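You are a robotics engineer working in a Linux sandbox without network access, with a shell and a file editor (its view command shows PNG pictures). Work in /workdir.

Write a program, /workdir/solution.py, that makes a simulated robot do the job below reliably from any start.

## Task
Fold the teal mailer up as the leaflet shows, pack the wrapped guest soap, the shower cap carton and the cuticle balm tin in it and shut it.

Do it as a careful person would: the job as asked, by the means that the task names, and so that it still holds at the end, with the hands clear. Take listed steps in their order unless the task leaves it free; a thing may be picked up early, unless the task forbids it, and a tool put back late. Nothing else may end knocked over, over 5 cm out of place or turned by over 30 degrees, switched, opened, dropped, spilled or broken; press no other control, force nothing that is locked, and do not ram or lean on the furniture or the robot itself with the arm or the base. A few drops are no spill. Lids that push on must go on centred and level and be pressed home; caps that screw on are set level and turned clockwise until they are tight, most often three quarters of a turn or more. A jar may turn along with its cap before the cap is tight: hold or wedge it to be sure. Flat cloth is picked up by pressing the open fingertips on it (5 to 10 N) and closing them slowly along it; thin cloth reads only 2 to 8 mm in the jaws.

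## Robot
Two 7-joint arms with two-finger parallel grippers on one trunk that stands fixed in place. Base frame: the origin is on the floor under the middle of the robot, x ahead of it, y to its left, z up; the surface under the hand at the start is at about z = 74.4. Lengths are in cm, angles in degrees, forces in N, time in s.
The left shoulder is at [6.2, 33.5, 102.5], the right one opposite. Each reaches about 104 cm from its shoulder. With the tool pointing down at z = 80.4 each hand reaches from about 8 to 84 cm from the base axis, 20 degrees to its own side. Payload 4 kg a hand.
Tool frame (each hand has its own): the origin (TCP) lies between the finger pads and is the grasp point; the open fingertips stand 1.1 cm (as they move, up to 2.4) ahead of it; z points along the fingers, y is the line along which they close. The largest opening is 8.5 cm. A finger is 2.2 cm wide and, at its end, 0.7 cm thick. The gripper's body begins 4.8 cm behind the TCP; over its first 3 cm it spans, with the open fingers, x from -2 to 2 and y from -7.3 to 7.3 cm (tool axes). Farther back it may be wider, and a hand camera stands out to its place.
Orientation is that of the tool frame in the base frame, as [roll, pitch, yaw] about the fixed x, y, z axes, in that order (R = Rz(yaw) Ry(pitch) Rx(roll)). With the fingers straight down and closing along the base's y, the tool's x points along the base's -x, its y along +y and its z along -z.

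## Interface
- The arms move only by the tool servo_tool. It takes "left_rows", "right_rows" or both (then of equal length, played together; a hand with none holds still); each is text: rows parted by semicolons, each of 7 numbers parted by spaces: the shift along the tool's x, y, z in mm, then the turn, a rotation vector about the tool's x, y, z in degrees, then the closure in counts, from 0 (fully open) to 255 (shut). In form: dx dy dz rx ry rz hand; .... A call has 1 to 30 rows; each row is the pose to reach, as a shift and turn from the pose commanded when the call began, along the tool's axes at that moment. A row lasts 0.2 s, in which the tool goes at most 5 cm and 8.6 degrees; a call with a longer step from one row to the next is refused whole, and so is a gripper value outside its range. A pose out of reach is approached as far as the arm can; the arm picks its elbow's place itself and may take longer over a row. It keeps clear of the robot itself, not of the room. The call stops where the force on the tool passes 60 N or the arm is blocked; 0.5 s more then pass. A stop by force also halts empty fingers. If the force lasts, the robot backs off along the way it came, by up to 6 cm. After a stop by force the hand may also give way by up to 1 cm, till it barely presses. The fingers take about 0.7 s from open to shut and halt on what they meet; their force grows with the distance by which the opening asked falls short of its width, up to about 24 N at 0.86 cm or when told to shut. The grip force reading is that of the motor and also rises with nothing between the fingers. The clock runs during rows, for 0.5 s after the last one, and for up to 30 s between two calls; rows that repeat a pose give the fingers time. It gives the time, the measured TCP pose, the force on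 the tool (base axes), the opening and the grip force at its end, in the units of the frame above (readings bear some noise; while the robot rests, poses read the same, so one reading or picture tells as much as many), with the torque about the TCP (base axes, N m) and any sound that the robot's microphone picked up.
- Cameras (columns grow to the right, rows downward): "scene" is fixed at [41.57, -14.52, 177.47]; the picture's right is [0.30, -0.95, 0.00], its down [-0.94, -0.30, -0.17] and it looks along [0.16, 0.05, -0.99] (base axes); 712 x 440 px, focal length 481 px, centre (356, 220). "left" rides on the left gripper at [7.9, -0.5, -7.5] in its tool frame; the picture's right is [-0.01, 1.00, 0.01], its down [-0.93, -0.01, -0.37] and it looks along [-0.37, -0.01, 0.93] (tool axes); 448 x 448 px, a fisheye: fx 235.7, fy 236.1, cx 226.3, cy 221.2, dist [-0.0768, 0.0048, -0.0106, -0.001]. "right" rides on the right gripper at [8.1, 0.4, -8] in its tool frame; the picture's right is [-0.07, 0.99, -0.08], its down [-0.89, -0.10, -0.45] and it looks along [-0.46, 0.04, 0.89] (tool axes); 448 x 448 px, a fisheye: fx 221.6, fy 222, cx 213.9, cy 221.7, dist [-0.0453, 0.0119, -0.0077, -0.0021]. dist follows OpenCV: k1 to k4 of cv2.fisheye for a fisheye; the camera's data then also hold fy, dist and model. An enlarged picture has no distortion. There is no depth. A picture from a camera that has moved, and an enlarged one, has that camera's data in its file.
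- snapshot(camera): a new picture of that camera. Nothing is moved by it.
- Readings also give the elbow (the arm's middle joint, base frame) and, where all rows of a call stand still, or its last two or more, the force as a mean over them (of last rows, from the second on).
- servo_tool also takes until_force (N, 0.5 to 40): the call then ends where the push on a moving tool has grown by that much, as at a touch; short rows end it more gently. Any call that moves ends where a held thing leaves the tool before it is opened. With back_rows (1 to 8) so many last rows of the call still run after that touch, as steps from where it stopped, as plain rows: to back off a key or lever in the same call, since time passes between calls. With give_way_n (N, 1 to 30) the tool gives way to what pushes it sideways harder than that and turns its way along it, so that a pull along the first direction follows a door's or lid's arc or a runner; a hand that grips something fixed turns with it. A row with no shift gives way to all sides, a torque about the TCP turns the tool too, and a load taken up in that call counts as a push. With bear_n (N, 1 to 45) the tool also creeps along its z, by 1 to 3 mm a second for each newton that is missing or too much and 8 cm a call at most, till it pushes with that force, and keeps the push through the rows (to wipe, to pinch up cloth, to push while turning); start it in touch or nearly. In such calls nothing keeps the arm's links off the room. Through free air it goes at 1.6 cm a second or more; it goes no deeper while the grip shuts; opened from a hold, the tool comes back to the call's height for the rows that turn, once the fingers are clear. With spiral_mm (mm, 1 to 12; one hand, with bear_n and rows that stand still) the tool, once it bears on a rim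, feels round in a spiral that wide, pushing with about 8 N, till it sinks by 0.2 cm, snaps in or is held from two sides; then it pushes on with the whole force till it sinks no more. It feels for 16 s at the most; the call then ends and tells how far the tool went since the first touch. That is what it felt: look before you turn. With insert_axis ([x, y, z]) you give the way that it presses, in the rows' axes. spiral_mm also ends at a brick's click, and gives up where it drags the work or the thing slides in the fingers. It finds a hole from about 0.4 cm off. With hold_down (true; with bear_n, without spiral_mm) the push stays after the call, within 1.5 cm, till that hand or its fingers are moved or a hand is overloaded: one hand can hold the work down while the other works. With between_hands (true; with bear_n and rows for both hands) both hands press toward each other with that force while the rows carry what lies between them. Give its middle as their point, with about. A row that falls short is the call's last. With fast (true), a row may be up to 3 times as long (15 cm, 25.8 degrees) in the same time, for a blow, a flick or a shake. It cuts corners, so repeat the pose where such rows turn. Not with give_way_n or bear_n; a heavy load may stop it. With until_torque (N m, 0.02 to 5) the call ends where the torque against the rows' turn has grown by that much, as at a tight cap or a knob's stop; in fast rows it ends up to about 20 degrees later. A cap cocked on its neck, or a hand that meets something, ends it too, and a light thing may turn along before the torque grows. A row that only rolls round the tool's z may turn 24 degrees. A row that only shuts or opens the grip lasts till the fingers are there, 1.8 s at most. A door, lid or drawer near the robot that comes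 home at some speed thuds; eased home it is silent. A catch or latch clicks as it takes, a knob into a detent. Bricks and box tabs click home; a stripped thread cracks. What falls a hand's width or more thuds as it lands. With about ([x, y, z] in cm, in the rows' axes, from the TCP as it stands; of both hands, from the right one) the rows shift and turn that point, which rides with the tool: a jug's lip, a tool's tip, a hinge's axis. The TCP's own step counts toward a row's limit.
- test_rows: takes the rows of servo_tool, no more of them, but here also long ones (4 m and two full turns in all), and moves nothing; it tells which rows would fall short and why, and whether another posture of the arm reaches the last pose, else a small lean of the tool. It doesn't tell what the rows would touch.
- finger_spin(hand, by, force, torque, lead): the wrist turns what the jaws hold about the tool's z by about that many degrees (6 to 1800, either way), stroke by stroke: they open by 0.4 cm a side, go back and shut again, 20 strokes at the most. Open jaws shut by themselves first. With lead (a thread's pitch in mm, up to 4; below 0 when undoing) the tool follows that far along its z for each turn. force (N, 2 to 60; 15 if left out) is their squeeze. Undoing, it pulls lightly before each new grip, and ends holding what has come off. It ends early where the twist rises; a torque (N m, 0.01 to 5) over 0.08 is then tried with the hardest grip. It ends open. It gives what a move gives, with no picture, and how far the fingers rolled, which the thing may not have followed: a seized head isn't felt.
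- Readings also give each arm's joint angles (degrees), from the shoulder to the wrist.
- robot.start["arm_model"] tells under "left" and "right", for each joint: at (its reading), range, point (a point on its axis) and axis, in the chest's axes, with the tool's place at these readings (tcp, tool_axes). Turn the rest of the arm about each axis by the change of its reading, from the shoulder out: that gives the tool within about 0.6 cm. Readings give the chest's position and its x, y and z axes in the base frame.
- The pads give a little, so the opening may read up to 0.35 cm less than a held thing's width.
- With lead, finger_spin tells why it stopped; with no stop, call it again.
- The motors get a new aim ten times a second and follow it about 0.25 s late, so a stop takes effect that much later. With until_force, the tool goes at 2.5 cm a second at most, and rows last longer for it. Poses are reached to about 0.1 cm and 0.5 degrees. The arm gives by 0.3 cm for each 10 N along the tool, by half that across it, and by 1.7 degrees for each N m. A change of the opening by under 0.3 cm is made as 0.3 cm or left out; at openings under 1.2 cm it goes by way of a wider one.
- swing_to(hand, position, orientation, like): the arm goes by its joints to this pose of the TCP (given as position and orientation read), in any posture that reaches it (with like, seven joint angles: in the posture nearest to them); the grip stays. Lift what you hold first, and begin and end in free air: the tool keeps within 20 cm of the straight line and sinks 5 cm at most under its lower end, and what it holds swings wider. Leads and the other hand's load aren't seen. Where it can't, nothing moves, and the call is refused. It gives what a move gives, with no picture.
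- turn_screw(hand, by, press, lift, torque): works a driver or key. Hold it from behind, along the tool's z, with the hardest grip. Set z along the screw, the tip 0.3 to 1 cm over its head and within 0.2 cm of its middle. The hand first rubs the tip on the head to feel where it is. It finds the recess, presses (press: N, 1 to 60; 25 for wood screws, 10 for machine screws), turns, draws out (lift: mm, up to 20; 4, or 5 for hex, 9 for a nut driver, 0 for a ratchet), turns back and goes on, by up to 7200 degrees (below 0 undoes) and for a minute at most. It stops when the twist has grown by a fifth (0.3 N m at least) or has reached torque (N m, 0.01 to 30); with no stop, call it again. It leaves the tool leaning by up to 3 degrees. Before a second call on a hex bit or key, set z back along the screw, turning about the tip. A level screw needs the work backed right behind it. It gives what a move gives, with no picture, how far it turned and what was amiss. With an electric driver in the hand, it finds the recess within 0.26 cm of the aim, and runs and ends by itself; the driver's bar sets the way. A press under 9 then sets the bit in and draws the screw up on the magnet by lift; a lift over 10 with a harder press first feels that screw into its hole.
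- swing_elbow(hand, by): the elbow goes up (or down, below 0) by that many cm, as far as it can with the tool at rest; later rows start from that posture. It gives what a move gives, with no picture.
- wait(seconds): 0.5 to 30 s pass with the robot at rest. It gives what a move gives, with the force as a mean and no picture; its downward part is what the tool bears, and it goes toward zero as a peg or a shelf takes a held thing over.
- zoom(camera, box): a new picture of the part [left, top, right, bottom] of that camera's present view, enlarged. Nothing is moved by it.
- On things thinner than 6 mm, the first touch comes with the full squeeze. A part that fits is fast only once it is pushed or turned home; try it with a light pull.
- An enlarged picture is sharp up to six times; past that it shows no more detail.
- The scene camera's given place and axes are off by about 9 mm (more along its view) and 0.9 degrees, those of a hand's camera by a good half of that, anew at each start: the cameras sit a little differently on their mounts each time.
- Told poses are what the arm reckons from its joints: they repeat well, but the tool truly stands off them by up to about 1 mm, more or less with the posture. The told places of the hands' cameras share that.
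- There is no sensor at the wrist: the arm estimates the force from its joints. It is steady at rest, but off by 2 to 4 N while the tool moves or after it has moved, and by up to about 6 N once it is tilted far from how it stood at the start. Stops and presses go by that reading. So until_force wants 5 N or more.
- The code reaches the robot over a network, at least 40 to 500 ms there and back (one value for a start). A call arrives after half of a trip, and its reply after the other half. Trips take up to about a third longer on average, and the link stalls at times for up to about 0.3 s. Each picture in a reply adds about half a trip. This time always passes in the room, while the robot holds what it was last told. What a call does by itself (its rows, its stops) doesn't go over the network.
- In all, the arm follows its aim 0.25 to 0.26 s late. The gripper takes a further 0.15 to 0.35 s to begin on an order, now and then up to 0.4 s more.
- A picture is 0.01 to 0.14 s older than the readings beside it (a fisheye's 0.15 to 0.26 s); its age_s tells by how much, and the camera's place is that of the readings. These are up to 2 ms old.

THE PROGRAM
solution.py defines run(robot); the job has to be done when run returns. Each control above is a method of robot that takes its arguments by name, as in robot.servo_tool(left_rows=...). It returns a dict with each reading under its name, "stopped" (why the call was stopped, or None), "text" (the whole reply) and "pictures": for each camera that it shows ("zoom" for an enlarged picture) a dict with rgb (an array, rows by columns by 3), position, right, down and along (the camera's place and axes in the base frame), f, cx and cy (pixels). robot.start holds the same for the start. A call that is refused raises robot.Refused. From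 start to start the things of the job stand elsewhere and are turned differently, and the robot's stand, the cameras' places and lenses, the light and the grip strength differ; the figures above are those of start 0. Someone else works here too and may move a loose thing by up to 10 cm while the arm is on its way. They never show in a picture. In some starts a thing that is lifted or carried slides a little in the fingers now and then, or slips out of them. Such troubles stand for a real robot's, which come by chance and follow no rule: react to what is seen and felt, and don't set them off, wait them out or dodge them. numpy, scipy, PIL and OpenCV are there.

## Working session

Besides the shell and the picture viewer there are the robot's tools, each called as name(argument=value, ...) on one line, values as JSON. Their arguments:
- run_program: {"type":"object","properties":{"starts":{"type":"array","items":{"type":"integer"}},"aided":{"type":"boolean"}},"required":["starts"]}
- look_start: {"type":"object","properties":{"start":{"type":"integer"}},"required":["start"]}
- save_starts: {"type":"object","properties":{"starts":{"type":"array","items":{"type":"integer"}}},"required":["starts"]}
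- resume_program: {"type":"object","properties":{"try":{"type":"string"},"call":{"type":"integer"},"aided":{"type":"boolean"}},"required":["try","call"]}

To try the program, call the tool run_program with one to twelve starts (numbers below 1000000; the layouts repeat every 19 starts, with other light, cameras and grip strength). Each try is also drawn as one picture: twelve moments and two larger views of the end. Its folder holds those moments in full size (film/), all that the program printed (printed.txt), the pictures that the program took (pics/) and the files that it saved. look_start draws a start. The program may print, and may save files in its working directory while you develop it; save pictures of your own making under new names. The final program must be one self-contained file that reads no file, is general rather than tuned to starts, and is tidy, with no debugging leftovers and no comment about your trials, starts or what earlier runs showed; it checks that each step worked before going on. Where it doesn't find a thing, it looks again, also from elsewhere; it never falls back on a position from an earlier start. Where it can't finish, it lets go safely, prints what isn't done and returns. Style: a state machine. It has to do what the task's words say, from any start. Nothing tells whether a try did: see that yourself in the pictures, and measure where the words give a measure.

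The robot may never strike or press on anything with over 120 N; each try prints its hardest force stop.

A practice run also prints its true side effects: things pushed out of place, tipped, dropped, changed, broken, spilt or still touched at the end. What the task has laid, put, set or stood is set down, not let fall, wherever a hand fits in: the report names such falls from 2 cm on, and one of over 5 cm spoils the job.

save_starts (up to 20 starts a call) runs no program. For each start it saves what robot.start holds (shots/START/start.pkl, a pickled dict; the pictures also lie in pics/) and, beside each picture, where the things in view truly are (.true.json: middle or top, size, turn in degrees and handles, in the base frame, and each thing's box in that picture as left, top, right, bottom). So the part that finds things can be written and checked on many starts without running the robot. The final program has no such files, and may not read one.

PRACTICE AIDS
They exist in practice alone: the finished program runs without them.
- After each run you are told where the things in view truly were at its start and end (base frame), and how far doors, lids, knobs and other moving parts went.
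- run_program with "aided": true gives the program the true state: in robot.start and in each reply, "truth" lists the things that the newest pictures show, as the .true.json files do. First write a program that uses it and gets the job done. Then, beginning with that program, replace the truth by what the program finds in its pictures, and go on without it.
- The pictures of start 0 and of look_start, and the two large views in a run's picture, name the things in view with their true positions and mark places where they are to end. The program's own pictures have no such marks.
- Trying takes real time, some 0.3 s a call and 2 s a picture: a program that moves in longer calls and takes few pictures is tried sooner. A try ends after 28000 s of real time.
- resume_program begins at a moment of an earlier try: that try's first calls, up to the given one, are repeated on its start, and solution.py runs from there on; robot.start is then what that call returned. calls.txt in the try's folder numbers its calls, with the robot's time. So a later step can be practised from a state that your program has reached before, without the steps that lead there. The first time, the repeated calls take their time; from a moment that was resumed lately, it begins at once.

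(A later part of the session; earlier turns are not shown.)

```bash
cd /workdir && wc -l src/* dev/*.py && cat src/10_core.py src/20_mailer.py
```

```text
   290 src/10_core.py
    61 src/20_mailer.py
   232 src/30_vision.py
    51 src/40_slide.py
   171 src/50_walls.py
   138 src/60_items.py
    83 src/70_lid.py
   285 src/90_job.py
     1 dev/all.py
    66 dev/debug.py
     8 dev/e1.py
    13 dev/e2.py
    16 dev/e3.py
     9 dev/e4.py
     9 dev/e5.py
     5 dev/e6.py
     9 dev/e7.py
    24 dev/e8.py
    24 dev/e_side.py
    17 dev/geo.py
    87 dev/lib0.py
   217 dev/mock.py
     1 dev/nopic.py
    13 dev/ortho.py
    25 dev/outline.py
     6 dev/pv.py
    19 dev/r1.py
    14 dev/tv.py
  1894 total
import math
import re
import sys  #D
from collections import Counter, namedtuple
from contextlib import suppress

import cv2
import numpy as np
from scipy.ndimage import map_coordinates
from scipy.optimize import least_squares
from scipy.spatial.transform import Rotation

# ------------------------------------------------------------------ geometry

X, Y, Z = np.eye(3)
HANDS = ('left', 'right')
OTHER = {'left': 'right', 'right': 'left'}
OUTWARD = {'left': 1, 'right': -1}
FINGER_WIDTH, WIDE_OPEN, HAND_LENGTH = 2.2, 8.5, 33.4
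SHOULDER = {hand: np.array([6.2, 33.5 * OUTWARD[hand], 102.5]) for hand in HANDS}
WRIST_REACH = (27.5, 70.0)
SURFACE = 74.4


class Setback(Exception):
    """A step did not have the effect that it should have had."""


def vec(*values):
    return np.array(values, float)


def norm(v):
    return float(np.linalg.norm(v))


def unit(v):
    return np.asarray(v, float) / norm(v)


def sin(degrees):
    return math.sin(math.radians(degrees))


def cos(degrees):
    return math.cos(math.radians(degrees))


def compass(degrees):
    return vec(cos(degrees), sin(degrees), 0)


def bearing(v):
    return math.degrees(math.atan2(v[1], v[0]))


def wrap(degrees, middle=0.0, period=360.0):
    return (degrees - middle + period / 2) % period - period / 2 + middle


def rotation(rotvec):
    return cv2.Rodrigues(np.radians(np.asarray(rotvec, float)))[0]


def rotvec_of(matrix):
    return Rotation.from_matrix(matrix).as_rotvec(degrees=True)


def attitude(heading, lean=0.0, toward=0.0):
    """Fingers down with the camera at `heading`, then the wrist leant over `toward` a bearing."""
    x = compass(heading)
    return rotation(compass(toward + 90) * lean) @ np.column_stack([x, np.cross(-Z, x), -Z])


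def tip_ahead(width):
    """How far the fingertips stand ahead of the TCP at this opening."""
    return math.sqrt(5.75 ** 2 - (width / 2 - 0.57) ** 2) - 3.3


class Pose:
    """A hand: the point midway between its fingertips, its axes and its opening."""

    def __init__(self, tip, axes, width=0.0):
        self.tip, self.axes, self.width = np.asarray(tip, float), axes, width

    @property
    def tcp(self):
        return self.tip - self.axes[:, 2] * tip_ahead(self.width)

    def shifted(self, by):
        return Pose(self.tip + by, self.axes, self.width)

    def raised(self, by):
        return self.shifted(Z * by)

    def backed(self, by):
        return self.shifted(-self.axes[:, 2] * by)

    def opened(self, width):
        return Pose(self.tip, self.axes, width)

    def with_tcp_kept(self, width):
        return Pose(self.tcp + self.axes[:, 2] * tip_ahead(width), self.axes, width)

    def turned(self, rotvec, about):
        turn = rotation(rotvec)
        return Pose(about + turn @ (self.tip - about), turn @ self.axes, self.width)

    def resting(self, normal):
        """Moved along `normal` till the fingertips just touch the plane through the tip."""
        x, y, _ = np.abs(normal @ self.axes)
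        return self.shifted(normal * (x * FINGER_WIDTH / 2 + y * (self.width / 2 + 0.5)))

    def in_reach(self, hand):
        return WRIST_REACH[0] < norm(self.backed(HAND_LENGTH).tip - SHOULDER[hand]) < WRIST_REACH[1]

    def tilt_and_heading(self, hand):
        """The heading is counted the way round that the hand's last joint can go."""
        up = -self.axes[:, 2]
        tilt = compass(bearing(up) + 90) * math.degrees(math.acos(np.clip(up[2], -1, 1)))
        return tilt, wrap(bearing(rotation(-tilt) @ self.axes[:, 0]), -45 * OUTWARD[hand])


def between(hand, a, b, part):
    (tilt_a, heading_a), (tilt_b, heading_b) = a.tilt_and_heading(hand), b.tilt_and_heading(hand)
    turn = heading_b - heading_a
    turn = wrap(turn) if abs(turn) > 260 else turn
    axes = rotation(tilt_a + (tilt_b - tilt_a) * part) @ attitude(heading_a + turn * part)
    return Pose(a.tip + (b.tip - a.tip) * part, axes, a.width + (b.width - a.width) * part)


class Frame:
    """A level frame on the table. With side -1 it is mirrored, so one motion serves either side."""

    def __init__(self, origin, yaw, side=1):
        self.origin, self.yaw, self.side = np.asarray(origin, float), yaw, side
        self.axes = rotation(Z * yaw) * vec(side, 1, 1)

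    def mirrored(self, side):
        return Frame(self.origin, self.yaw, side)

    def point(self, *local):
        return self.origin + self.axes @ vec(*local)

    def direction(self, *local):
        return self.axes @ vec(*local)

    def local(self, point):
        return (np.asarray(point, float) - self.origin) @ self.axes

    def pose(self, tip, heading, lean=0.0, toward=0.0, width=0.0):
        heading, toward = (bearing(self.axes @ compass(a)) for a in (heading, toward))
        return Pose(self.point(*tip), attitude(heading, lean, toward), width)


# ---------------------------------------------------------------------- arms

ELBOW_UP = [-17, 18, -7, 95, -20, 72, 88]
ELBOW_OUT = [-57, 38, -77, 93, 17, 71, 51]
ELBOW_WIDE = [-70, 55, -98, 93, 33, 78, 32]


class Arms:
    """Moves the two hands along lists of poses and keeps their latest readings."""

    ROWS_PER_CALL = 30
    COMPLIANCE = vec(0.04, 0.04, 0.055)

    def __init__(self, robot):
        self.robot, self.reading = robot, robot.start
        self.aim = {hand: self.measured(hand) for hand in HANDS}
        self.preload = {}
        self.empty = dict.fromkeys(HANDS, 0.0)

    def measured(self, hand):
        axes = Rotation.from_euler('xyz', self.reading[hand + '_orientation'], degrees=True).as_matrix()
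        width = self.width(hand)
        return Pose(self.reading[hand + '_position'] + axes[:, 2] * tip_ahead(width), axes, width)

    def width(self, hand):
        return float(np.clip(self.reading[hand + '_gripper_width'], 0, WIDE_OPEN))

    def force(self, hand):
        return vec(*self.reading[hand + '_ft_force'])

    def move(self, hand, *poses, **options):
        return self.together({hand: list(poses)}, **options)

    def together(self, paths, step=4.5, turn=8.0, carrying=False, **options):
        """Plays the paths in step. Tells whether an asked-for touch ended them."""
        rows = self._rows({hand: paths.get(hand) or [self.aim[hand]] for hand in HANDS}, step, turn)
        moving = list(paths)
        while paths and rows['left']:
            done = min(len(rows['left']), self.ROWS_PER_CALL)
            texts = {hand + '_rows': self._text(hand, rows[hand][:done]) for hand in moving}
            self.reading = self.robot.servo_tool(**texts, **options)
            dbg_reply(self.reading)  #D
            text, stopped = self.reading['text'], self.reading['stopped']
            for hand in HANDS:
                self.aim[hand] = rows[hand][done - 1]
                if stopped or hand + ' hand out of reach' in text:
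                    self.aim[hand] = self.measured(hand).with_tcp_kept(self.aim[hand].width)
            if stopped and 'left the tool' in stopped:
                if carrying:
                    raise Setback('what the hand held has slipped out')
                row = re.search(r'row (\d+)', stopped)
                done, moving = max(1, min(int(row.group(1)) if row else done, done - 1)), HANDS
            elif stopped and 'until_force' in options:
                return True
            elif stopped:
                raise Setback('an arm was stopped: %s' % stopped)
            elif any(norm(self.aim[hand].tip - rows[hand][done - 1].tip) > 1.5 for hand in HANDS):
                raise Setback('a pose is out of reach')
            rows = {hand: poses[done:] for hand, poses in rows.items()}
        return False

    def _rows(self, paths, step, turn):
        rows = {hand: [self.aim[hand]] for hand in paths}
        for index in range(max(map(len, paths.values()))):
            legs = {hand: (rows[hand][-1], path[min(index, len(path) - 1)]) for hand, path in paths.items()}
            count = 1
            for hand, (a, b) in legs.items():
                probes = [between(hand, a, b, part) for part in np.linspace(0, 1, 5)]
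                for p, q in zip(probes, probes[1:]):
                    need = max(norm(q.tcp - p.tcp) / step, norm(rotvec_of(p.axes.T @ q.axes)) / turn)
                    count = max(count, math.ceil(4 * need))
            for hand, (a, b) in legs.items():
                rows[hand] += [between(hand, a, b, (k + 1) / count) for k in range(count)]
        return {hand: poses[1:] for hand, poses in rows.items()}

    def _text(self, hand, poses):
        start = self.aim[hand]
        return ';'.join('%.2f %.2f %.2f %.3f %.3f %.3f %d' % (
            *(pose.tcp - start.tcp) @ start.axes * 10, *rotvec_of(start.axes.T @ pose.axes),
            round(255 * (1 - pose.width / WIDE_OPEN))) for pose in poses)

    def joints(self, hand):
        return vec(*self.reading[hand + '_joint angles'])

    def holds(self, hand):
        return self.aim[hand].width == 0 and self.width(hand) > self.empty[hand] + 0.07

    def park(self, *hands, posture=ELBOW_OUT):
        """Takes hands aside, facing the work, and resets their arms, as elbows and wrists wander with use."""
        poses, paths = {}, {}
        for hand in hands:
            side, width = OUTWARD[hand], self.aim[hand].width
            poses[hand] = Pose((47, 29 * side, SURFACE + 25), attitude(-70 * side, 22, 90 * side), width)
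            tilt, heading = self.aim[hand].tilt_and_heading(hand)
            heading += 0.5 * side * (self.joints(hand)[6] - posture[6])
            paths[hand] = [Pose(poses[hand].tip, rotation(tilt * 0.3) @ attitude(heading), width)]
        with suppress(Setback):
            self.together({hand: path for hand, path in paths.items() if norm(self.aim[hand].tip - path[0].tip) > 1})
        for hand, pose in poses.items():
            if np.abs(self.joints(hand) - posture).max() < 8 and norm(self.aim[hand].tip - pose.tip) < 1:
                continue
            orientation = Rotation.from_matrix(pose.axes).as_euler('xyz', degrees=True)
            try:
                self.reading = self.robot.swing_to(hand=hand, position=pose.tcp.tolist(),
                                                   orientation=orientation.tolist(), like=posture)
                dbg_reply(self.reading)  #D
                self.aim[hand] = self.measured(hand).opened(pose.width)
            except self.robot.Refused:
                log('swing refused', sys.exc_info()[1])  #D
                self.move(hand, pose)

    def press(self, paths, force):
        """Sets the fingertips down at the end of each path and keeps them pushing straight down."""
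        self.together({hand: path[:-1] + [path[-1].raised(h) for h in (2, 0.7, 0.5)] for hand, path in paths.items()})
        self.settle({hand: path[-1] for hand, path in paths.items()}, force)

    def settle(self, spots, force):
        """From just above its spot, each hand bears down with that force and without a sideways push."""
        unloaded = {hand: self.force(hand) for hand in spots}
        self.together({hand: [spot.raised(-0.035 * force)] for hand, spot in spots.items()}, step=0.5)
        for _ in range(6):
            excess = {hand: self.force(hand) - unloaded[hand] - Z * force for hand in spots}
            if all(abs(e[2]) < 0.25 * force and norm(e[:2]) < 0.1 * force + 1 for e in excess.values()):
                break
            self.together({hand: [self.aim[hand].shifted(np.clip(e * self.COMPLIANCE, -0.8, 0.8))]
                           for hand, e in excess.items()}, step=0.5)
        for hand, spot in spots.items():
            self.preload[hand] = self.aim[hand].tip - self.measured(hand).tip
            if (self.force(hand) - unloaded[hand])[2] < 0.4 * force:
                raise Setback('the fingertips found nothing to press on')

    def letting_go(self, hand, lift=2.0):
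        """The poses by which a pressing hand leaves its place without dragging it."""
        pose = self.aim[hand].shifted(-self.preload.pop(hand, 0))
        return [pose.raised(0.1), pose.raised(0.5), pose.raised(lift)]


# ---------------------------------------------------------------- the mailer
# Its frame: u to the right, v toward the lid, z up from the table, from the middle of its base.
# A shape gives the angle of each crease, by the name of the panel that the crease carries.

CARD = 0.2


def rectangle(u0, u1, v0, v1):
    return [(u0, v0), (u1, v0), (u1, v1), (u0, v1)]


def cut_of_blank():
    """For each panel: the panel it hangs on, a point of the crease, the crease's axis, the outline."""
    panels = {
        'base': (None, (0, 0), X, rectangle(-9.58, 9.58, -5.6, 5.6)),
        'front': ('base', (0, -5.6), -X, rectangle(-9.33, 9.33, -11.4, -5.6)),
        'back': ('base', (0, 5.6), X, rectangle(-9.33, 9.33, 5.6, 11.39)),
        'lid': ('back', (0, 11.39), X, rectangle(-8.75, 8.75, 11.39, 22.36)),
        'tuck': ('lid', (0, 22.36), X, [(-8.3, 22.36), (8.3, 22.36), (8.3, 25.5), (7.7, 26.9),
                                        (6.3, 27.5), (-6.3, 27.5), (-7.7, 26.9), (-8.3, 25.5)])}
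    ear = np.array([(9.33, 5.85), (14.3, 5.85), (14.7, 6.25), (14.7, 9.7), (12.1, 11.05), (9.33, 11.2)])
    wing = [(8.75, 11.68), (10.5, 12.2), (12.2, 13.76), (13.75, 16.1), (13.8, 20.05), (8.75, 21.85)]
    for side in HANDS:
        s = -OUTWARD[side]
        for name, parent, outline in (
                ('front ear', 'front', ear * (1, -1)), ('back ear', 'back', ear), ('wing', 'lid', wing),
                ('outer', 'base', rectangle(9.58, 15.38, -5.6, 5.6)),
                ('top', side + ' outer', rectangle(15.38, 15.87, -5.3, 5.3)),
                ('inner', side + ' top', [(15.87, -5.3), (21.5, -5), (21.5, 5), (15.87, 5.3)])):
            panels[side + ' ' + name] = (parent, (s * outline[0][0], 0), -s * Y, np.array(outline) * (s, 1))
    return {name: (parent, vec(*crease, CARD / 2), axis, dotted(outline))
            for name, (parent, crease, axis, outline) in panels.items()}


def dotted(outline):
    corners = np.column_stack([outline, np.full(len(outline), CARD / 2)])
    return np.vstack([np.linspace(a, b, math.ceil(norm(b - a) / 1.2), endpoint=False)
                      for a, b in zip(corners, np.roll(corners, -1, 0))])


def on_side(side, **angles):
    return {side + ' ' + name.replace('_', ' '): angle for name, angle in angles.items()}


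PANELS = cut_of_blank()
ROLLED = dict(front_ear=90, back_ear=90, outer=90, top=80, inner=100)
OPEN_BOX = {'front': 84, 'back': 84, **on_side('left', **ROLLED), **on_side('right', **ROLLED)}
SHUT_BOX = {**OPEN_BOX, 'back': 89, 'lid': 91, 'tuck': 89, 'left wing': 90, 'right wing': 90}


def outlines(box, shape):
    """The dotted outline of every panel, in the base frame."""
    placed, result = {None: (box.axes, box.origin)}, []
    for name, (parent, crease, axis, dots) in PANELS.items():
        axes, origin = placed[parent]
        folded = axes @ rotation(axis * shape.get(name, 0))
        placed[name] = folded, origin + (axes - folded) @ crease
        result.append(dots @ folded.T + placed[name][1])
    return result
```

```bash
cd /workdir && cat src/30_vision.py
```

```text
# -------------------------------------------------------------------- seeing

class View:
    """One picture with its camera, and which of its pixels show teal card or the bare table."""

    def __init__(self, camera, picture, height):
        self.camera, self.picture = camera, picture
        self.remount(np.zeros(6))
        red, green, blue = np.log(cv2.GaussianBlur(np.float32(picture['rgb']), (0, 0), 0.8) + 12).transpose(2, 0, 1)
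        colour = np.dstack([red - green, blue - green, green])
        self.inside = np.float32(cv2.erode(np.uint8(green > 3), np.ones((3, 3))))
        self.colour = colour - self._table_colour(colour, height)
        red, blue, light = self.colour.transpose(2, 0, 1)
        self.teal = closed(np.uint8((red < -0.48) | (light < -0.5) & (red < -0.36)))
        self.table = np.uint8((np.hypot(cv2.blur(red, (3, 3)), cv2.blur(blue, (3, 3))) < 0.075) & (light > -0.7))
        self.edge_distance = distance_inside(1 - self.teal) - distance_inside(self.teal)

    def _table_colour(self, colour, height):
        samples = self.sample(colour, grid(height, 1.5, (44, 72), (-45, 45))).reshape(-1, 3)
        samples = samples[(samples[:, 0] > -0.3) & (samples[:, 2] > 4.2)]
        if not len(samples):
            return np.median(colour, axis=(0, 1))
        alike = np.linalg.norm(samples[::5, None, :2] - samples[:, :2], axis=2) < 0.04
        warmth = np.exp(6 * (samples[::5, 0] - samples[::5, 1]))
        return np.median(samples[alike[np.argmax(alike.sum(1) * warmth)]], axis=0)

    def remount(self, error):
        """Corrects the told place and axes by a shift and a turn in the camera's own axes."""
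        told = np.column_stack([self.picture[axis] for axis in ('right', 'down', 'along')])
        self.position, self.axes = self.picture['position'] + told @ error[:3], told @ rotation(error[3:])

    def project(self, points):
        x, y, z = np.moveaxis((points - self.position) @ self.axes, -1, 0)
        if self.picture.get('model') == 'fisheye':
            radius = np.hypot(x, y) + 1e-9
            angle = np.arctan2(radius, z)
            scale = angle * np.polyval([*self.picture['dist'][::-1], 1], np.minimum(angle, 1.2) ** 2) / radius
        else:
            scale = 1 / np.maximum(z, 1)
        f, fy = self.picture['f'], self.picture.get('fy', self.picture['f'])
        return np.stack([self.picture['cx'] + f * scale * x, self.picture['cy'] + fy * scale * y], -1)

    def sample(self, image, points):
        """What the image holds at a two-dimensional array of points; zero outside the picture."""
        return cv2.remap(image, np.float32(self.project(points)), None, cv2.INTER_LINEAR)

    def pixel_size(self, point):
        return norm(point - self.position) / self.picture['f']

    def off_edge(self, points):
        """How far outside the teal each point appears, in cm; below zero where it is inside."""
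        pixels = np.moveaxis(self.project(points), -1, 0)[::-1]
        size = np.linalg.norm(points - self.position, axis=-1) / self.picture['f']
        return map_coordinates(self.edge_distance, pixels, output=float, order=1, cval=99) * size

    def drawn(self, polygons):
        mask = np.zeros_like(self.teal)
        for polygon in polygons:
            cv2.fillPoly(mask, [np.int32(self.project(polygon) * 8)], 1, shift=3)
        return closed(mask)

    def on_rim(self, polygons):
        """Which dots of these outlines lie on their common silhouette."""
        dots = np.vstack(polygons)[None]
        mask = closed(self.drawn(polygons), 2 * math.ceil(0.4 / self.pixel_size(dots[0, 0])) + 1)
        return ((self.sample(distance_inside(mask), dots) < 1.0) & (self.sample(self.inside, dots) > 0.9))[0]


def closed(mask, size=3):
    return cv2.morphologyEx(mask, cv2.MORPH_CLOSE, np.ones((size, size), np.uint8))


def distance_inside(mask):
    return np.maximum(cv2.distanceTransform(mask, cv2.DIST_L2, 5) - 0.5, 0)


def grid(height, pitch, xs=(15, 95), ys=(-75, 75)):
    x, y = np.meshgrid(np.arange(*xs, pitch), np.arange(*ys, pitch), indexing='ij')
    return np.dstack([x, y, np.full_like(x, height)])


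def rim_distances(views, box, shape):
    polygons = outlines(box, shape)
    return np.concatenate([view.off_edge(np.vstack(polygons)[view.on_rim(polygons)]) for view in views])


def match(views, box, shape):
    """The share of the mailer's silhouette that the pictures bear out."""
    distances = rim_distances(views, box, shape)
    return np.sum(np.abs(distances) < 0.4) / max(len(distances), 50)


def fit_mailer(views, box, shape, creases=(), free_height=False, mounts=None, widths=(0.8, 0.3, 0.15)):
    """Fits the mailer's place to the edges of the teal, and with it creases or the cameras' mounts."""
    cameras = list(mounts or ())
    spread = np.concatenate([MOUNT_SPREAD * (2 if camera == 'scene' else 1) for camera in cameras] + [[]])
    start = np.concatenate([box.origin, [box.yaw], [shape.get(name, 0) for name in creases], 0 * spread])
    spread = np.concatenate([[99, 99, 99 if free_height else 1e-3, 99], [15] * len(creases), spread])

    def unpack(values):
        values = start + values
        if cameras:
            mounts.update(zip(cameras, values[4 + len(creases):].reshape(-1, 6)))
            for view in views:
                view.remount(mounts[view.camera])
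        return Frame(values[:3], values[3]), {**shape, **dict(zip(creases, values[4:]))}

    def residuals(values, rims, width):
        dots = np.vstack(outlines(*unpack(values)))
        off = np.concatenate([view.off_edge(dots[rim]) for view, rim in zip(views, rims)])
        return np.concatenate([off / np.hypot(off, width), values / spread])

    values = np.zeros(len(start))
    for width in widths:
        polygons = outlines(*unpack(values))
        rims = [view.on_rim(polygons) for view in views]
        values = least_squares(residuals, values, args=(rims, width), ftol=1e-4, max_nfev=25).x
    fitted, shape = unpack(values)
    return Frame(fitted.origin if free_height else (*fitted.origin[:2], box.origin[2]), wrap(fitted.yaw)), shape


MOUNT_SPREAD = vec(0.3, 0.3, 0.4, 0.35, 0.35, 0.35)


def search_mailer(views, guess, shape, reach, turn, **options):
    """Tries places and turns all round the guess and refines the best of them."""
    shifts = grid(0, 2.0, (-reach, reach + 1), (-reach, reach + 1)).reshape(-1, 1, 3)
    trials = []
    for yaw in guess.yaw + np.arange(-turn, turn + 1, 10):
        polygons = outlines(Frame(guess.origin, yaw), shape)
        dots = np.vstack(polygons)
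        costs = np.hstack([np.minimum(np.abs(view.off_edge(dots[view.on_rim(polygons)][::3] + shifts)), 2.5)
                           for view in views]).mean(1)
        trials.append((costs.min(), Frame(guess.origin + shifts[costs.argmin(), 0], yaw)))
    trials.sort(key=lambda trial: trial[0])
    fits = [fit_mailer(views, box, shape, widths=(2, 0.8, 0.3), **options) for _, box in trials[:3]]
    return max(fits, key=lambda fit: match(views, *fit))


def likeliest_angle(views, box, shape, crease, angles):
    """The angle at which the mailer covers most teal and least table; the expected one if none stands out."""
    def merit(angle):
        polygons = outlines(box, {**shape, crease: angle})
        area = sum(np.sum(view.drawn(polygons) * (view.teal * 1.1 - view.table - 0.1)) * view.pixel_size(box.origin) ** 2
                   for view in views)
        return area - 0.04 * abs(angle - shape.get(crease, 0))

    return max(angles, key=merit)


def seen_as(views, kind, points):
    """Where any of the views shows that kind of surface."""
    return np.max([view.sample(np.float32(getattr(view, kind)), points) for view in views], axis=0)


def find_table(views, height):
    """A frame on the table's near edge, straight ahead of the robot, with x into the table."""
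    yaws, strength = range(-25, 26), []
    for yaw in yaws:
        strip = grid(height, 0.5, (16, 56), (-50, 50)) @ rotation(Z * yaw).T
        steps = []
        for view in views:
            colour = cv2.blur(view.sample(np.float32(view.colour), strip), (5, 3))
            top = cv2.blur(seen_as([view], 'table', strip) * (colour[..., 2] > -0.35), (1, 5))
            step = np.minimum(np.linalg.norm((colour[3:-2] - colour[:-5]) * (2, 2, 1), axis=2), 0.3)
            steps.append(step * top[5:] * seen_as([view], 'inside', strip)[:-5])
        strength.append(np.mean(steps, axis=(0, 2)))
    strength = np.array(strength)
    innermost = np.flatnonzero(strength.max(0) > 0.75 * strength.max())[-1]
    strength[:, :max(0, innermost - 3)] = 0
    yaw, place = np.unravel_index(strength.argmax(), strength.shape)
    DBG['edge'] = strength.max()  #D
    if strength.max() < 0.025:
        raise Setback("the table's edge is not in sight")
    return Frame(((16.75 + 0.5 * place) / cos(yaws[yaw]), 0, height), yaws[yaw])


Item = namedtuple('Item', 'name length width mark tint slot')
ITEM_HEIGHT = 1.7
ITEMS = (Item('wrapped guest soap', 6.6, 4.2, (2.5, 4.2), (0, 1), 5.1),
         Item('shower cap carton', 6.0, 3.6, (6.0, 3.6), (-1, 0), -5.4),
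         Item('cuticle balm tin', 4.0, 4.0, (3.2, 3.2), (1, 0), -0.3))


def find_item(views, item, points, pitch, in_box=False):
    """The middle and long direction of an item, by its coloured mark on a grid of points; or None."""
    size = math.ceil(6 / pitch)
    x, y = np.mgrid[-size:size + 1, -size:size + 1] * pitch

    def mean(image, where):
        return cv2.filter2D(image, -1, np.float32(where / where.sum()), borderType=cv2.BORDER_CONSTANT)

    best = (0.1, None)
    for view in views:
        red, blue, light = view.colour.transpose(2, 0, 1)
        tint = item.tint[0] * red + item.tint[1] * (blue - 1.5 * np.maximum(np.abs(red) - 0.1, 0))
        tint = view.sample(np.float32(np.maximum(tint, 0) * (light > -0.9) * (1 - view.teal)), points)
        ring = np.abs(np.hypot(x, y) - 5) < 1
        table, teal = (mean(seen_as([view], kind, points), ring) for kind in ('table', 'teal'))
        lies_free = in_box or (table > 0.25) & (table + teal > 0.55)
        for angle in range(0, 180, 10) if item.length > item.width else [0]:
            along, across = x * cos(angle) + y * sin(angle), y * cos(angle) - x * sin(angle)
            a, b = np.abs(along) - item.mark[0] / 2, np.abs(across) - item.mark[1] / 2
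            ends, sides = (a > 0) & (a < 1) & (b < 0), (b > 0) & (b < 1) & (a < 0)
            around = [mean(tint, strip & (way * sign > 0)) for strip, way in ((ends, along), (sides, across)) for sign in (1, -1)]
            score = (mean(tint, (a < 0) & (b < 0)) - (np.max(around, axis=0) + np.mean(around, axis=0)) / 2) * lies_free
            if score.max() > best[0]:
                best = score.max(), points.reshape(-1, 3)[score.argmax()], angle, tint
    DBG['score'] = best[0]  #D
    if best[1] is None:
        return None
    _, middle, angle, tint = best
    slope = np.dot(np.dstack(np.gradient(cv2.GaussianBlur(tint, (0, 0), 0.3 / pitch))), (1, 1j))
    slope = slope[np.linalg.norm(points - middle, axis=2) < max(item.mark) / 2 + 0.7]
    return Frame(middle, wrap(np.angle(np.sum(slope ** 4 / (np.abs(slope) ** 2 + 1e-9)), deg=True) / 4, angle, 90))


class Eyes:
    """Takes pictures and corrects them by what is known of the cameras' mounts."""

    def __init__(self, robot):
        self.robot, self.height = robot, SURFACE
        self.mounts = {camera: np.zeros(6) for camera in ('scene', *HANDS)}

    def look(self, *cameras):
        self.robot.wait(seconds=0.5)
        views = [View(camera, self.robot.snapshot(camera=camera)['pictures'][camera], self.height) for camera in cameras]
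        for view in views:
            view.remount(self.mounts[view.camera])
        return views
```

```bash
cd /workdir && cat src/40_slide.py src/50_walls.py
```

```text
# ------------------------------------------------------------------- sliding

def edge_place(table):
    """Where the front wall's end hangs over the table's edge, and the hand that lifts it there."""
    lifter = 'left' if table.yaw < 0 else 'right'
    side = OUTWARD[lifter]
    across = np.interp(table.origin[0], (32, 44), (13, 4))
    return Frame(table.point(8, -side * across, 0), table.yaw - 90 - 45 * side), lifter


def work_place(table, ahead):
    """Square before the robot with the lid away from it, at least that far ahead."""
    return Frame((max(table.origin[0] + 9, ahead), 0, table.origin[2]), -90)


def is_at(box, goal, shift, turn):
    return norm(box.origin - goal.origin) < shift and abs(wrap(box.yaw - goal.yaw)) < turn


SLIDE_GAIN = (1.04, 1.1)
PRESS_SPOTS = [(u, v) for u in (-18, -13, -7, 0, 7, 13, 18) for v in (-2.5, 2.5)] \
    + [(u, v) for u in (-7, 0, 7) for v in (8.5, 14, 19, 24)]


def slide(arms, table, box, goal):
    """Slides the blank toward the goal with a fingertip of each hand, as far as one hold allows."""
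    pivot = box.point(0, 4, 0)
    shift, twist = (goal.point(0, 4, 0) - pivot) * SLIDE_GAIN[0], wrap(goal.yaw - box.yaw) * SLIDE_GAIN[1]
    early, late = np.clip(np.linspace(0, 1.6, 9), 0, 1), np.clip(np.linspace(-0.3, 1, 9), 0, 1)
    shifts, twists = (late, early) if shift @ table.axes[:, 0] > 0 else (early, late)
    for most in (110, 80, 50, 25, 0):
        turn = float(np.clip(twist, -most, most))
        tracks = [np.array([pivot + shift * s + rotation(Z * turn * t) @ (box.point(u, v, CARD) - pivot)
                            for s, t in zip(shifts, twists)]) for u, v in PRESS_SPOTS]
        tracks = [t for t in tracks if table.local(t)[:, 0].min() > 3 and 32 < t[:, 0].min() and t[:, 0].max() < 69]
        pairs = [(a, b) for a in tracks for b in tracks if norm(a[0] - b[0]) > 19 and (a - b)[:, 1].min() > 10
                 and all(norm(p[:2] - (6, 33.5 * s)) < 69 for t, s in ((a, 1), (b, -1)) for p in t)]
        if pairs:
            break
    else:
        raise Setback('the blank offers no hold to slide it by')
    pair = max(pairs, key=lambda p: min((p[0] - p[1])[:, 1].min(), 24) - 0.2 * norm((p[0][0] + p[1][0]) / 2 - pivot))
    paths = {hand: [Pose(p, attitude(-25 * OUTWARD[hand] + turn * (t - 0.5))) for p, t in zip(track, twists)]
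             for hand, track in zip(HANDS, pair)}
    arms.press({hand: [path[0].raised(9), path[0]] for hand, path in paths.items()}, 8)
    arms.together({hand: [pose.shifted(arms.aim[hand].tip - path[0].tip) for pose in path[1:]]
                   for hand, path in paths.items()}, step=2.5)
    arms.together({hand: arms.letting_go(hand, 10) for hand in HANDS})
    dbg(JOB, 'slid', goal)  #D


# ------------------------------------------------------------------- folding

def sweep(frame, hinge, flat, radius, angles, *posture):
    """Fingertip poses that push a panel up round its crease; `flat` is the way it lies unfolded."""
    return [frame.pose(vec(*hinge) + radius * (flat * cos(a) + Z * sin(a)), *posture)
            .resting(frame.direction(*(flat * sin(a) - Z * cos(a)))) for a in angles]


def lift_front_wall(arms, box, lifter):
    """From below, where the wall's end hangs over the table's edge."""
    holder, frame = OTHER[lifter], box.mirrored(OUTWARD[lifter])
    posture = (55, 48, -125)
    arms.together({lifter: [frame.pose((5, -11, 4), 90, 20, -140)], holder: [frame.pose((1, 3, 4), 90, 25, 90, 7)]})
    arms.press({holder: [frame.pose((1, 3, CARD), 90, 25, 90, 7).resting(Z)]}, 22)
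    arms.move(lifter, *[frame.pose(tip, *posture) for tip in ((6.5, -13, 1.0), (6.5, -13, 0.5))])
    dbg(JOB, 'over', frame, joints=True)  #D
    if arms.move(lifter, frame.pose((6.5, -13, -1.9), *posture), until_force=9):
        raise Setback('the table reaches farther out than it looked')
    under = [frame.pose((7.2, -5.4 - 5.8 * cos(a), 5.8 * sin(a) - 1.9), *posture) for a in (0, 0, 15, 30)]
    arms.move(lifter, *under, *sweep(frame, (7.2, -5.6, 0.1), -Y, 4.3, range(45, 136, 15), *posture), step=1)
    dbg(JOB, 'up', frame, joints=True)  #D
    arms.move(lifter, *sweep(frame, (7.2, -5.6, 0.1), -Y, 4.3, (110, 85, 60), *posture),
              frame.pose((7, -12, 3), 75, 30, -135), frame.pose((6, -12, 9), 110))
    arms.move(holder, *arms.letting_go(holder, 8))
    dbg(JOB, 'free', frame)  #D


def wall_grip(box, hand, angle=90, width=0.0):
    """The pose in which a hand holds the front wall, standing at that angle, by its faces."""
    frame = box.mirrored(-OUTWARD[hand])
    return frame.pose((4.2, -5.6, 3.3), 180, 28, 0, width).turned(box.axes[:, 0] * (90 - angle), box.point(0, -5.6, 0.1))


def take_wall(arms, box, hand, angle):
    grip = wall_grip(box, hand, angle)
    arms.move(hand, grip.opened(4).backed(7), grip.opened(4).backed(5), grip.opened(4), grip.opened(2), *[grip] * 5)
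    if not arms.holds(hand):
        raise Setback('the fingers missed the front wall')


def leave_wall(arms, hand):
    grip = arms.aim[hand]
    arms.move(hand, *[grip.opened(2.5)] * 4, grip.opened(2.5).backed(8))


def crease_back_wall(arms, box, holder):
    """The lid is pinned to the table and the base is carried over it by the front wall."""
    pinner = OTHER[holder]
    frame = box.mirrored(-OUTWARD[pinner])

    def carried(angle):
        wall = np.interp(angle, (0, 50), (70, 90))
        return wall_grip(box, holder, wall).shifted(box.direction(0, 1 - cos(angle), sin(angle)) * 11.2)

    spot = frame.pose((6.5, 20.5, CARD), 90, 35, 0).resting(Z)
    arms.press({pinner: [spot.raised(8), spot]}, 14)
    arms.move(holder, *map(carried, np.linspace(0, 141, 15)), step=2)
    dbg(JOB, 'back over', box, pic=True)  #D
    arms.move(holder, *map(carried, np.linspace(141, 75, 7)))
    arms.move(pinner, *arms.letting_go(pinner), frame.pose((22, 17, 5), 90, 35, 0), frame.pose((28, 10, 12), 90, 35, 0))
    arms.move(holder, *map(carried, np.linspace(75, 0, 8)))
    dbg(JOB, 'back up', box, pic=True)  #D


def fold_ears(arms, box, hand):
    """Both ears of one side go far inward, so that they spring back to nearly square."""
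    frame = box.mirrored(-OUTWARD[hand])

    def pushing(end, wall, angle, *posture):
        up, inward = vec(0, end * cos(wall), sin(wall)), vec(0, -end * sin(wall), cos(wall))
        tip = vec(9.33, 5.6 * end, 0.1) + up * 2.6 + 3.8 * (X * cos(angle) + inward * sin(angle))
        pose = frame.pose(tip, *posture).resting(frame.direction(*(X * sin(angle) - inward * cos(angle))))
        return pose.raised(max(0, 1.4 - frame.local(pose.tip)[2]))

    def back(angle):
        return pushing(1, np.interp(angle, (-35, 60, 180), (54, 64, 43)), angle,
                       *(np.interp(angle, (60, 150), ends) for ends in ((180, 140), (58, 45), (0, -40))))

    def front(angle):
        return pushing(-1, 90, angle, 130, 20, np.interp(angle, (0, 150), (-50, 20)))

    arms.together({hand: [back(-35).backed(9), back(-35)], OTHER[hand]: [wall_grip(box, OTHER[hand])]})
    arms.move(hand, *map(back, range(-20, 181, 20)))
    dbg(JOB, 'back ear', frame, pic=True)  #D
    arms.move(hand, *map(back, (140, 115, 90, 70)), back(70).backed(8), front(-30).raised(7), front(-30))
    arms.move(hand, *map(front, range(-20, 171, 19)))
    dbg(JOB, 'front ear', frame)  #D
    arms.move(hand, *map(front, (140, 115, 90, 65)), front(65).backed(8))
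    dbg(JOB, 'ears', frame, pic=True)  #D


def side_push(frame, outer, top, roll=0):
    """The pose that pushes a side to these angles of its outer wall and of each crease at its top."""
    inner = outer + 2 * top
    spot = vec(9.58, -0.5, 0.1) + sum(length * vec(cos(a), 0, sin(a)) for length, a in ((5.8, outer), (0.49, outer + top), (2.9, inner)))
    finger = spot + vec(sin(inner), 0, -cos(inner)) * np.interp(top, (0, 45, 80), (0.6, 0.5, 0.15))
    lean = np.interp(top, (33, 45, 65), (50, 35, 0)) + roll * 1.6
    width = max(0, np.interp(top, (0, 10, 45, 58), (0, 10.6, 10.3, 9.8)) - finger[0]) / cos(lean)
    pose = frame.pose(finger + X * width / 2, 90, 26, -90, width)
    return tipped(frame, pose.turned(frame.direction(0, lean, 0) * frame.side, frame.point(*finger)), roll)


def tipped(frame, pose, roll):
    return pose.turned(frame.direction(0, -roll, 0) * frame.side, frame.point(-9.58, 0, 0))


def raise_side(arms, box, hand, wall_angle):
    """The holder tips the box so that the hand gets under the side and can stand it up."""
    holder, frame = OTHER[hand], box.mirrored(-OUTWARD[hand])
    grip = wall_grip(box, holder, wall_angle)
    start = side_push(frame, 0, 0, 20).raised(-3)
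    arms.together({holder: [grip, tipped(frame, grip, 20)], hand: [start.shifted(frame.direction(7, 0, rise)) for rise in (7, 0)]})
    arms.move(hand, start)
    dbg(JOB, 'under', frame)  #D
    rising = [(outer, np.interp(outer, (0, 60), (20, 0))) for outer in range(0, 91, 10)]
    arms.together({holder: [tipped(frame, grip, roll) for _, roll in rising],
                   hand: [side_push(frame, outer, 0, roll) for outer, roll in rising]})
    dbg(JOB, 'raised', frame)  #D


def hold_walls(arms, box, hand):
    """One finger stands the back wall up from behind, the other presses the front ear down."""
    frame = box.mirrored(-OUTWARD[hand])

    def pose(*tip):
        return frame.pose(tip, 180, 70, 0, WIDE_OPEN)

    arms.move(hand, pose(20, 4, 12), pose(17, 11, 8), pose(9.5, 11, 7.8), pose(9.5, 6, 8), pose(8.3, 1.9, 8), pose(8.3, 1.9, 6.8))
    dbg(JOB, 'upright', frame)  #D
    arms.settle({hand: pose(8.3, 1.9, 6.2)}, 10)
    dbg(JOB, 'held', frame, pic=True)  #D


def roll_side(arms, box, hand):
    frame = box.mirrored(-OUTWARD[hand])
    arms.move(hand, *[side_push(frame, 90, top) for top in range(5, 81, 5)], step=0.4)
    dbg(JOB, 'rolled', frame)  #D
    arms.move(hand, *[frame.pose((u, 0, z), 90, 26, -90, w) for u, z, w in ((8.8, 2.6, 2.2), (8.8, 1.2, 2.4), (9.1, 1.2, 1.4), *[(9.35, 1.2, 0)] * 5)], step=0.5)
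    dbg(JOB, 'squeezed', frame)  #D
    thickness = arms.width(hand) - arms.empty[hand]
    unwinding = [Pose(frame.point(u, -3, z), side_push(frame, 90, 0).axes, 3) for u, z in ((11, 9), (22, 6))]
    arms.move(hand, *[arms.aim[hand].opened(3)] * 4, arms.aim[hand].opened(3).backed(8), *unwinding)
    dbg(JOB, 'side', frame, pic=True)  #D
    if not 0.3 < thickness < 1.0:
        raise Setback('the inner wall has not gone home')


def first_side(arms, box, hand):
    holder, frame = OTHER[hand], box.mirrored(-OUTWARD[hand])
    raise_side(arms, box, hand, 70)
    arms.together({hand: [side_push(frame, a, 0) for a in (75, 60, 45)] + [side_push(frame, 35, 0).shifted(frame.direction(*by)) for by in ((3, 0, 0), (5, 0, 8))],
                   holder: [wall_grip(box, holder)]})
    take_wall(arms, box, hand, 90)
    leave_wall(arms, holder)
    hold_walls(arms, box, holder)
    leave_wall(arms, hand)
    arms.move(hand, *[side_push(frame, 25, 0).shifted(frame.direction(*by)) for by in ((5, 0, 10), (4, 0, 0))],
              *[side_push(frame, a, 0) for a in range(30, 91, 10)])
    dbg(JOB, 'raised', frame)  #D
    roll_side(arms, box, hand)


def second_side(arms, box, hand):
    holder, frame = OTHER[hand], box.mirrored(-OUTWARD[hand])
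    take_wall(arms, box, holder, 90)
    arms.move(hand, *arms.letting_go(hand), arms.aim[hand].raised(2.5).backed(9))
    raise_side(arms, box, hand, 85)
    arms.move(holder, wall_grip(box, holder))
    roll_side(arms, box, hand)
```

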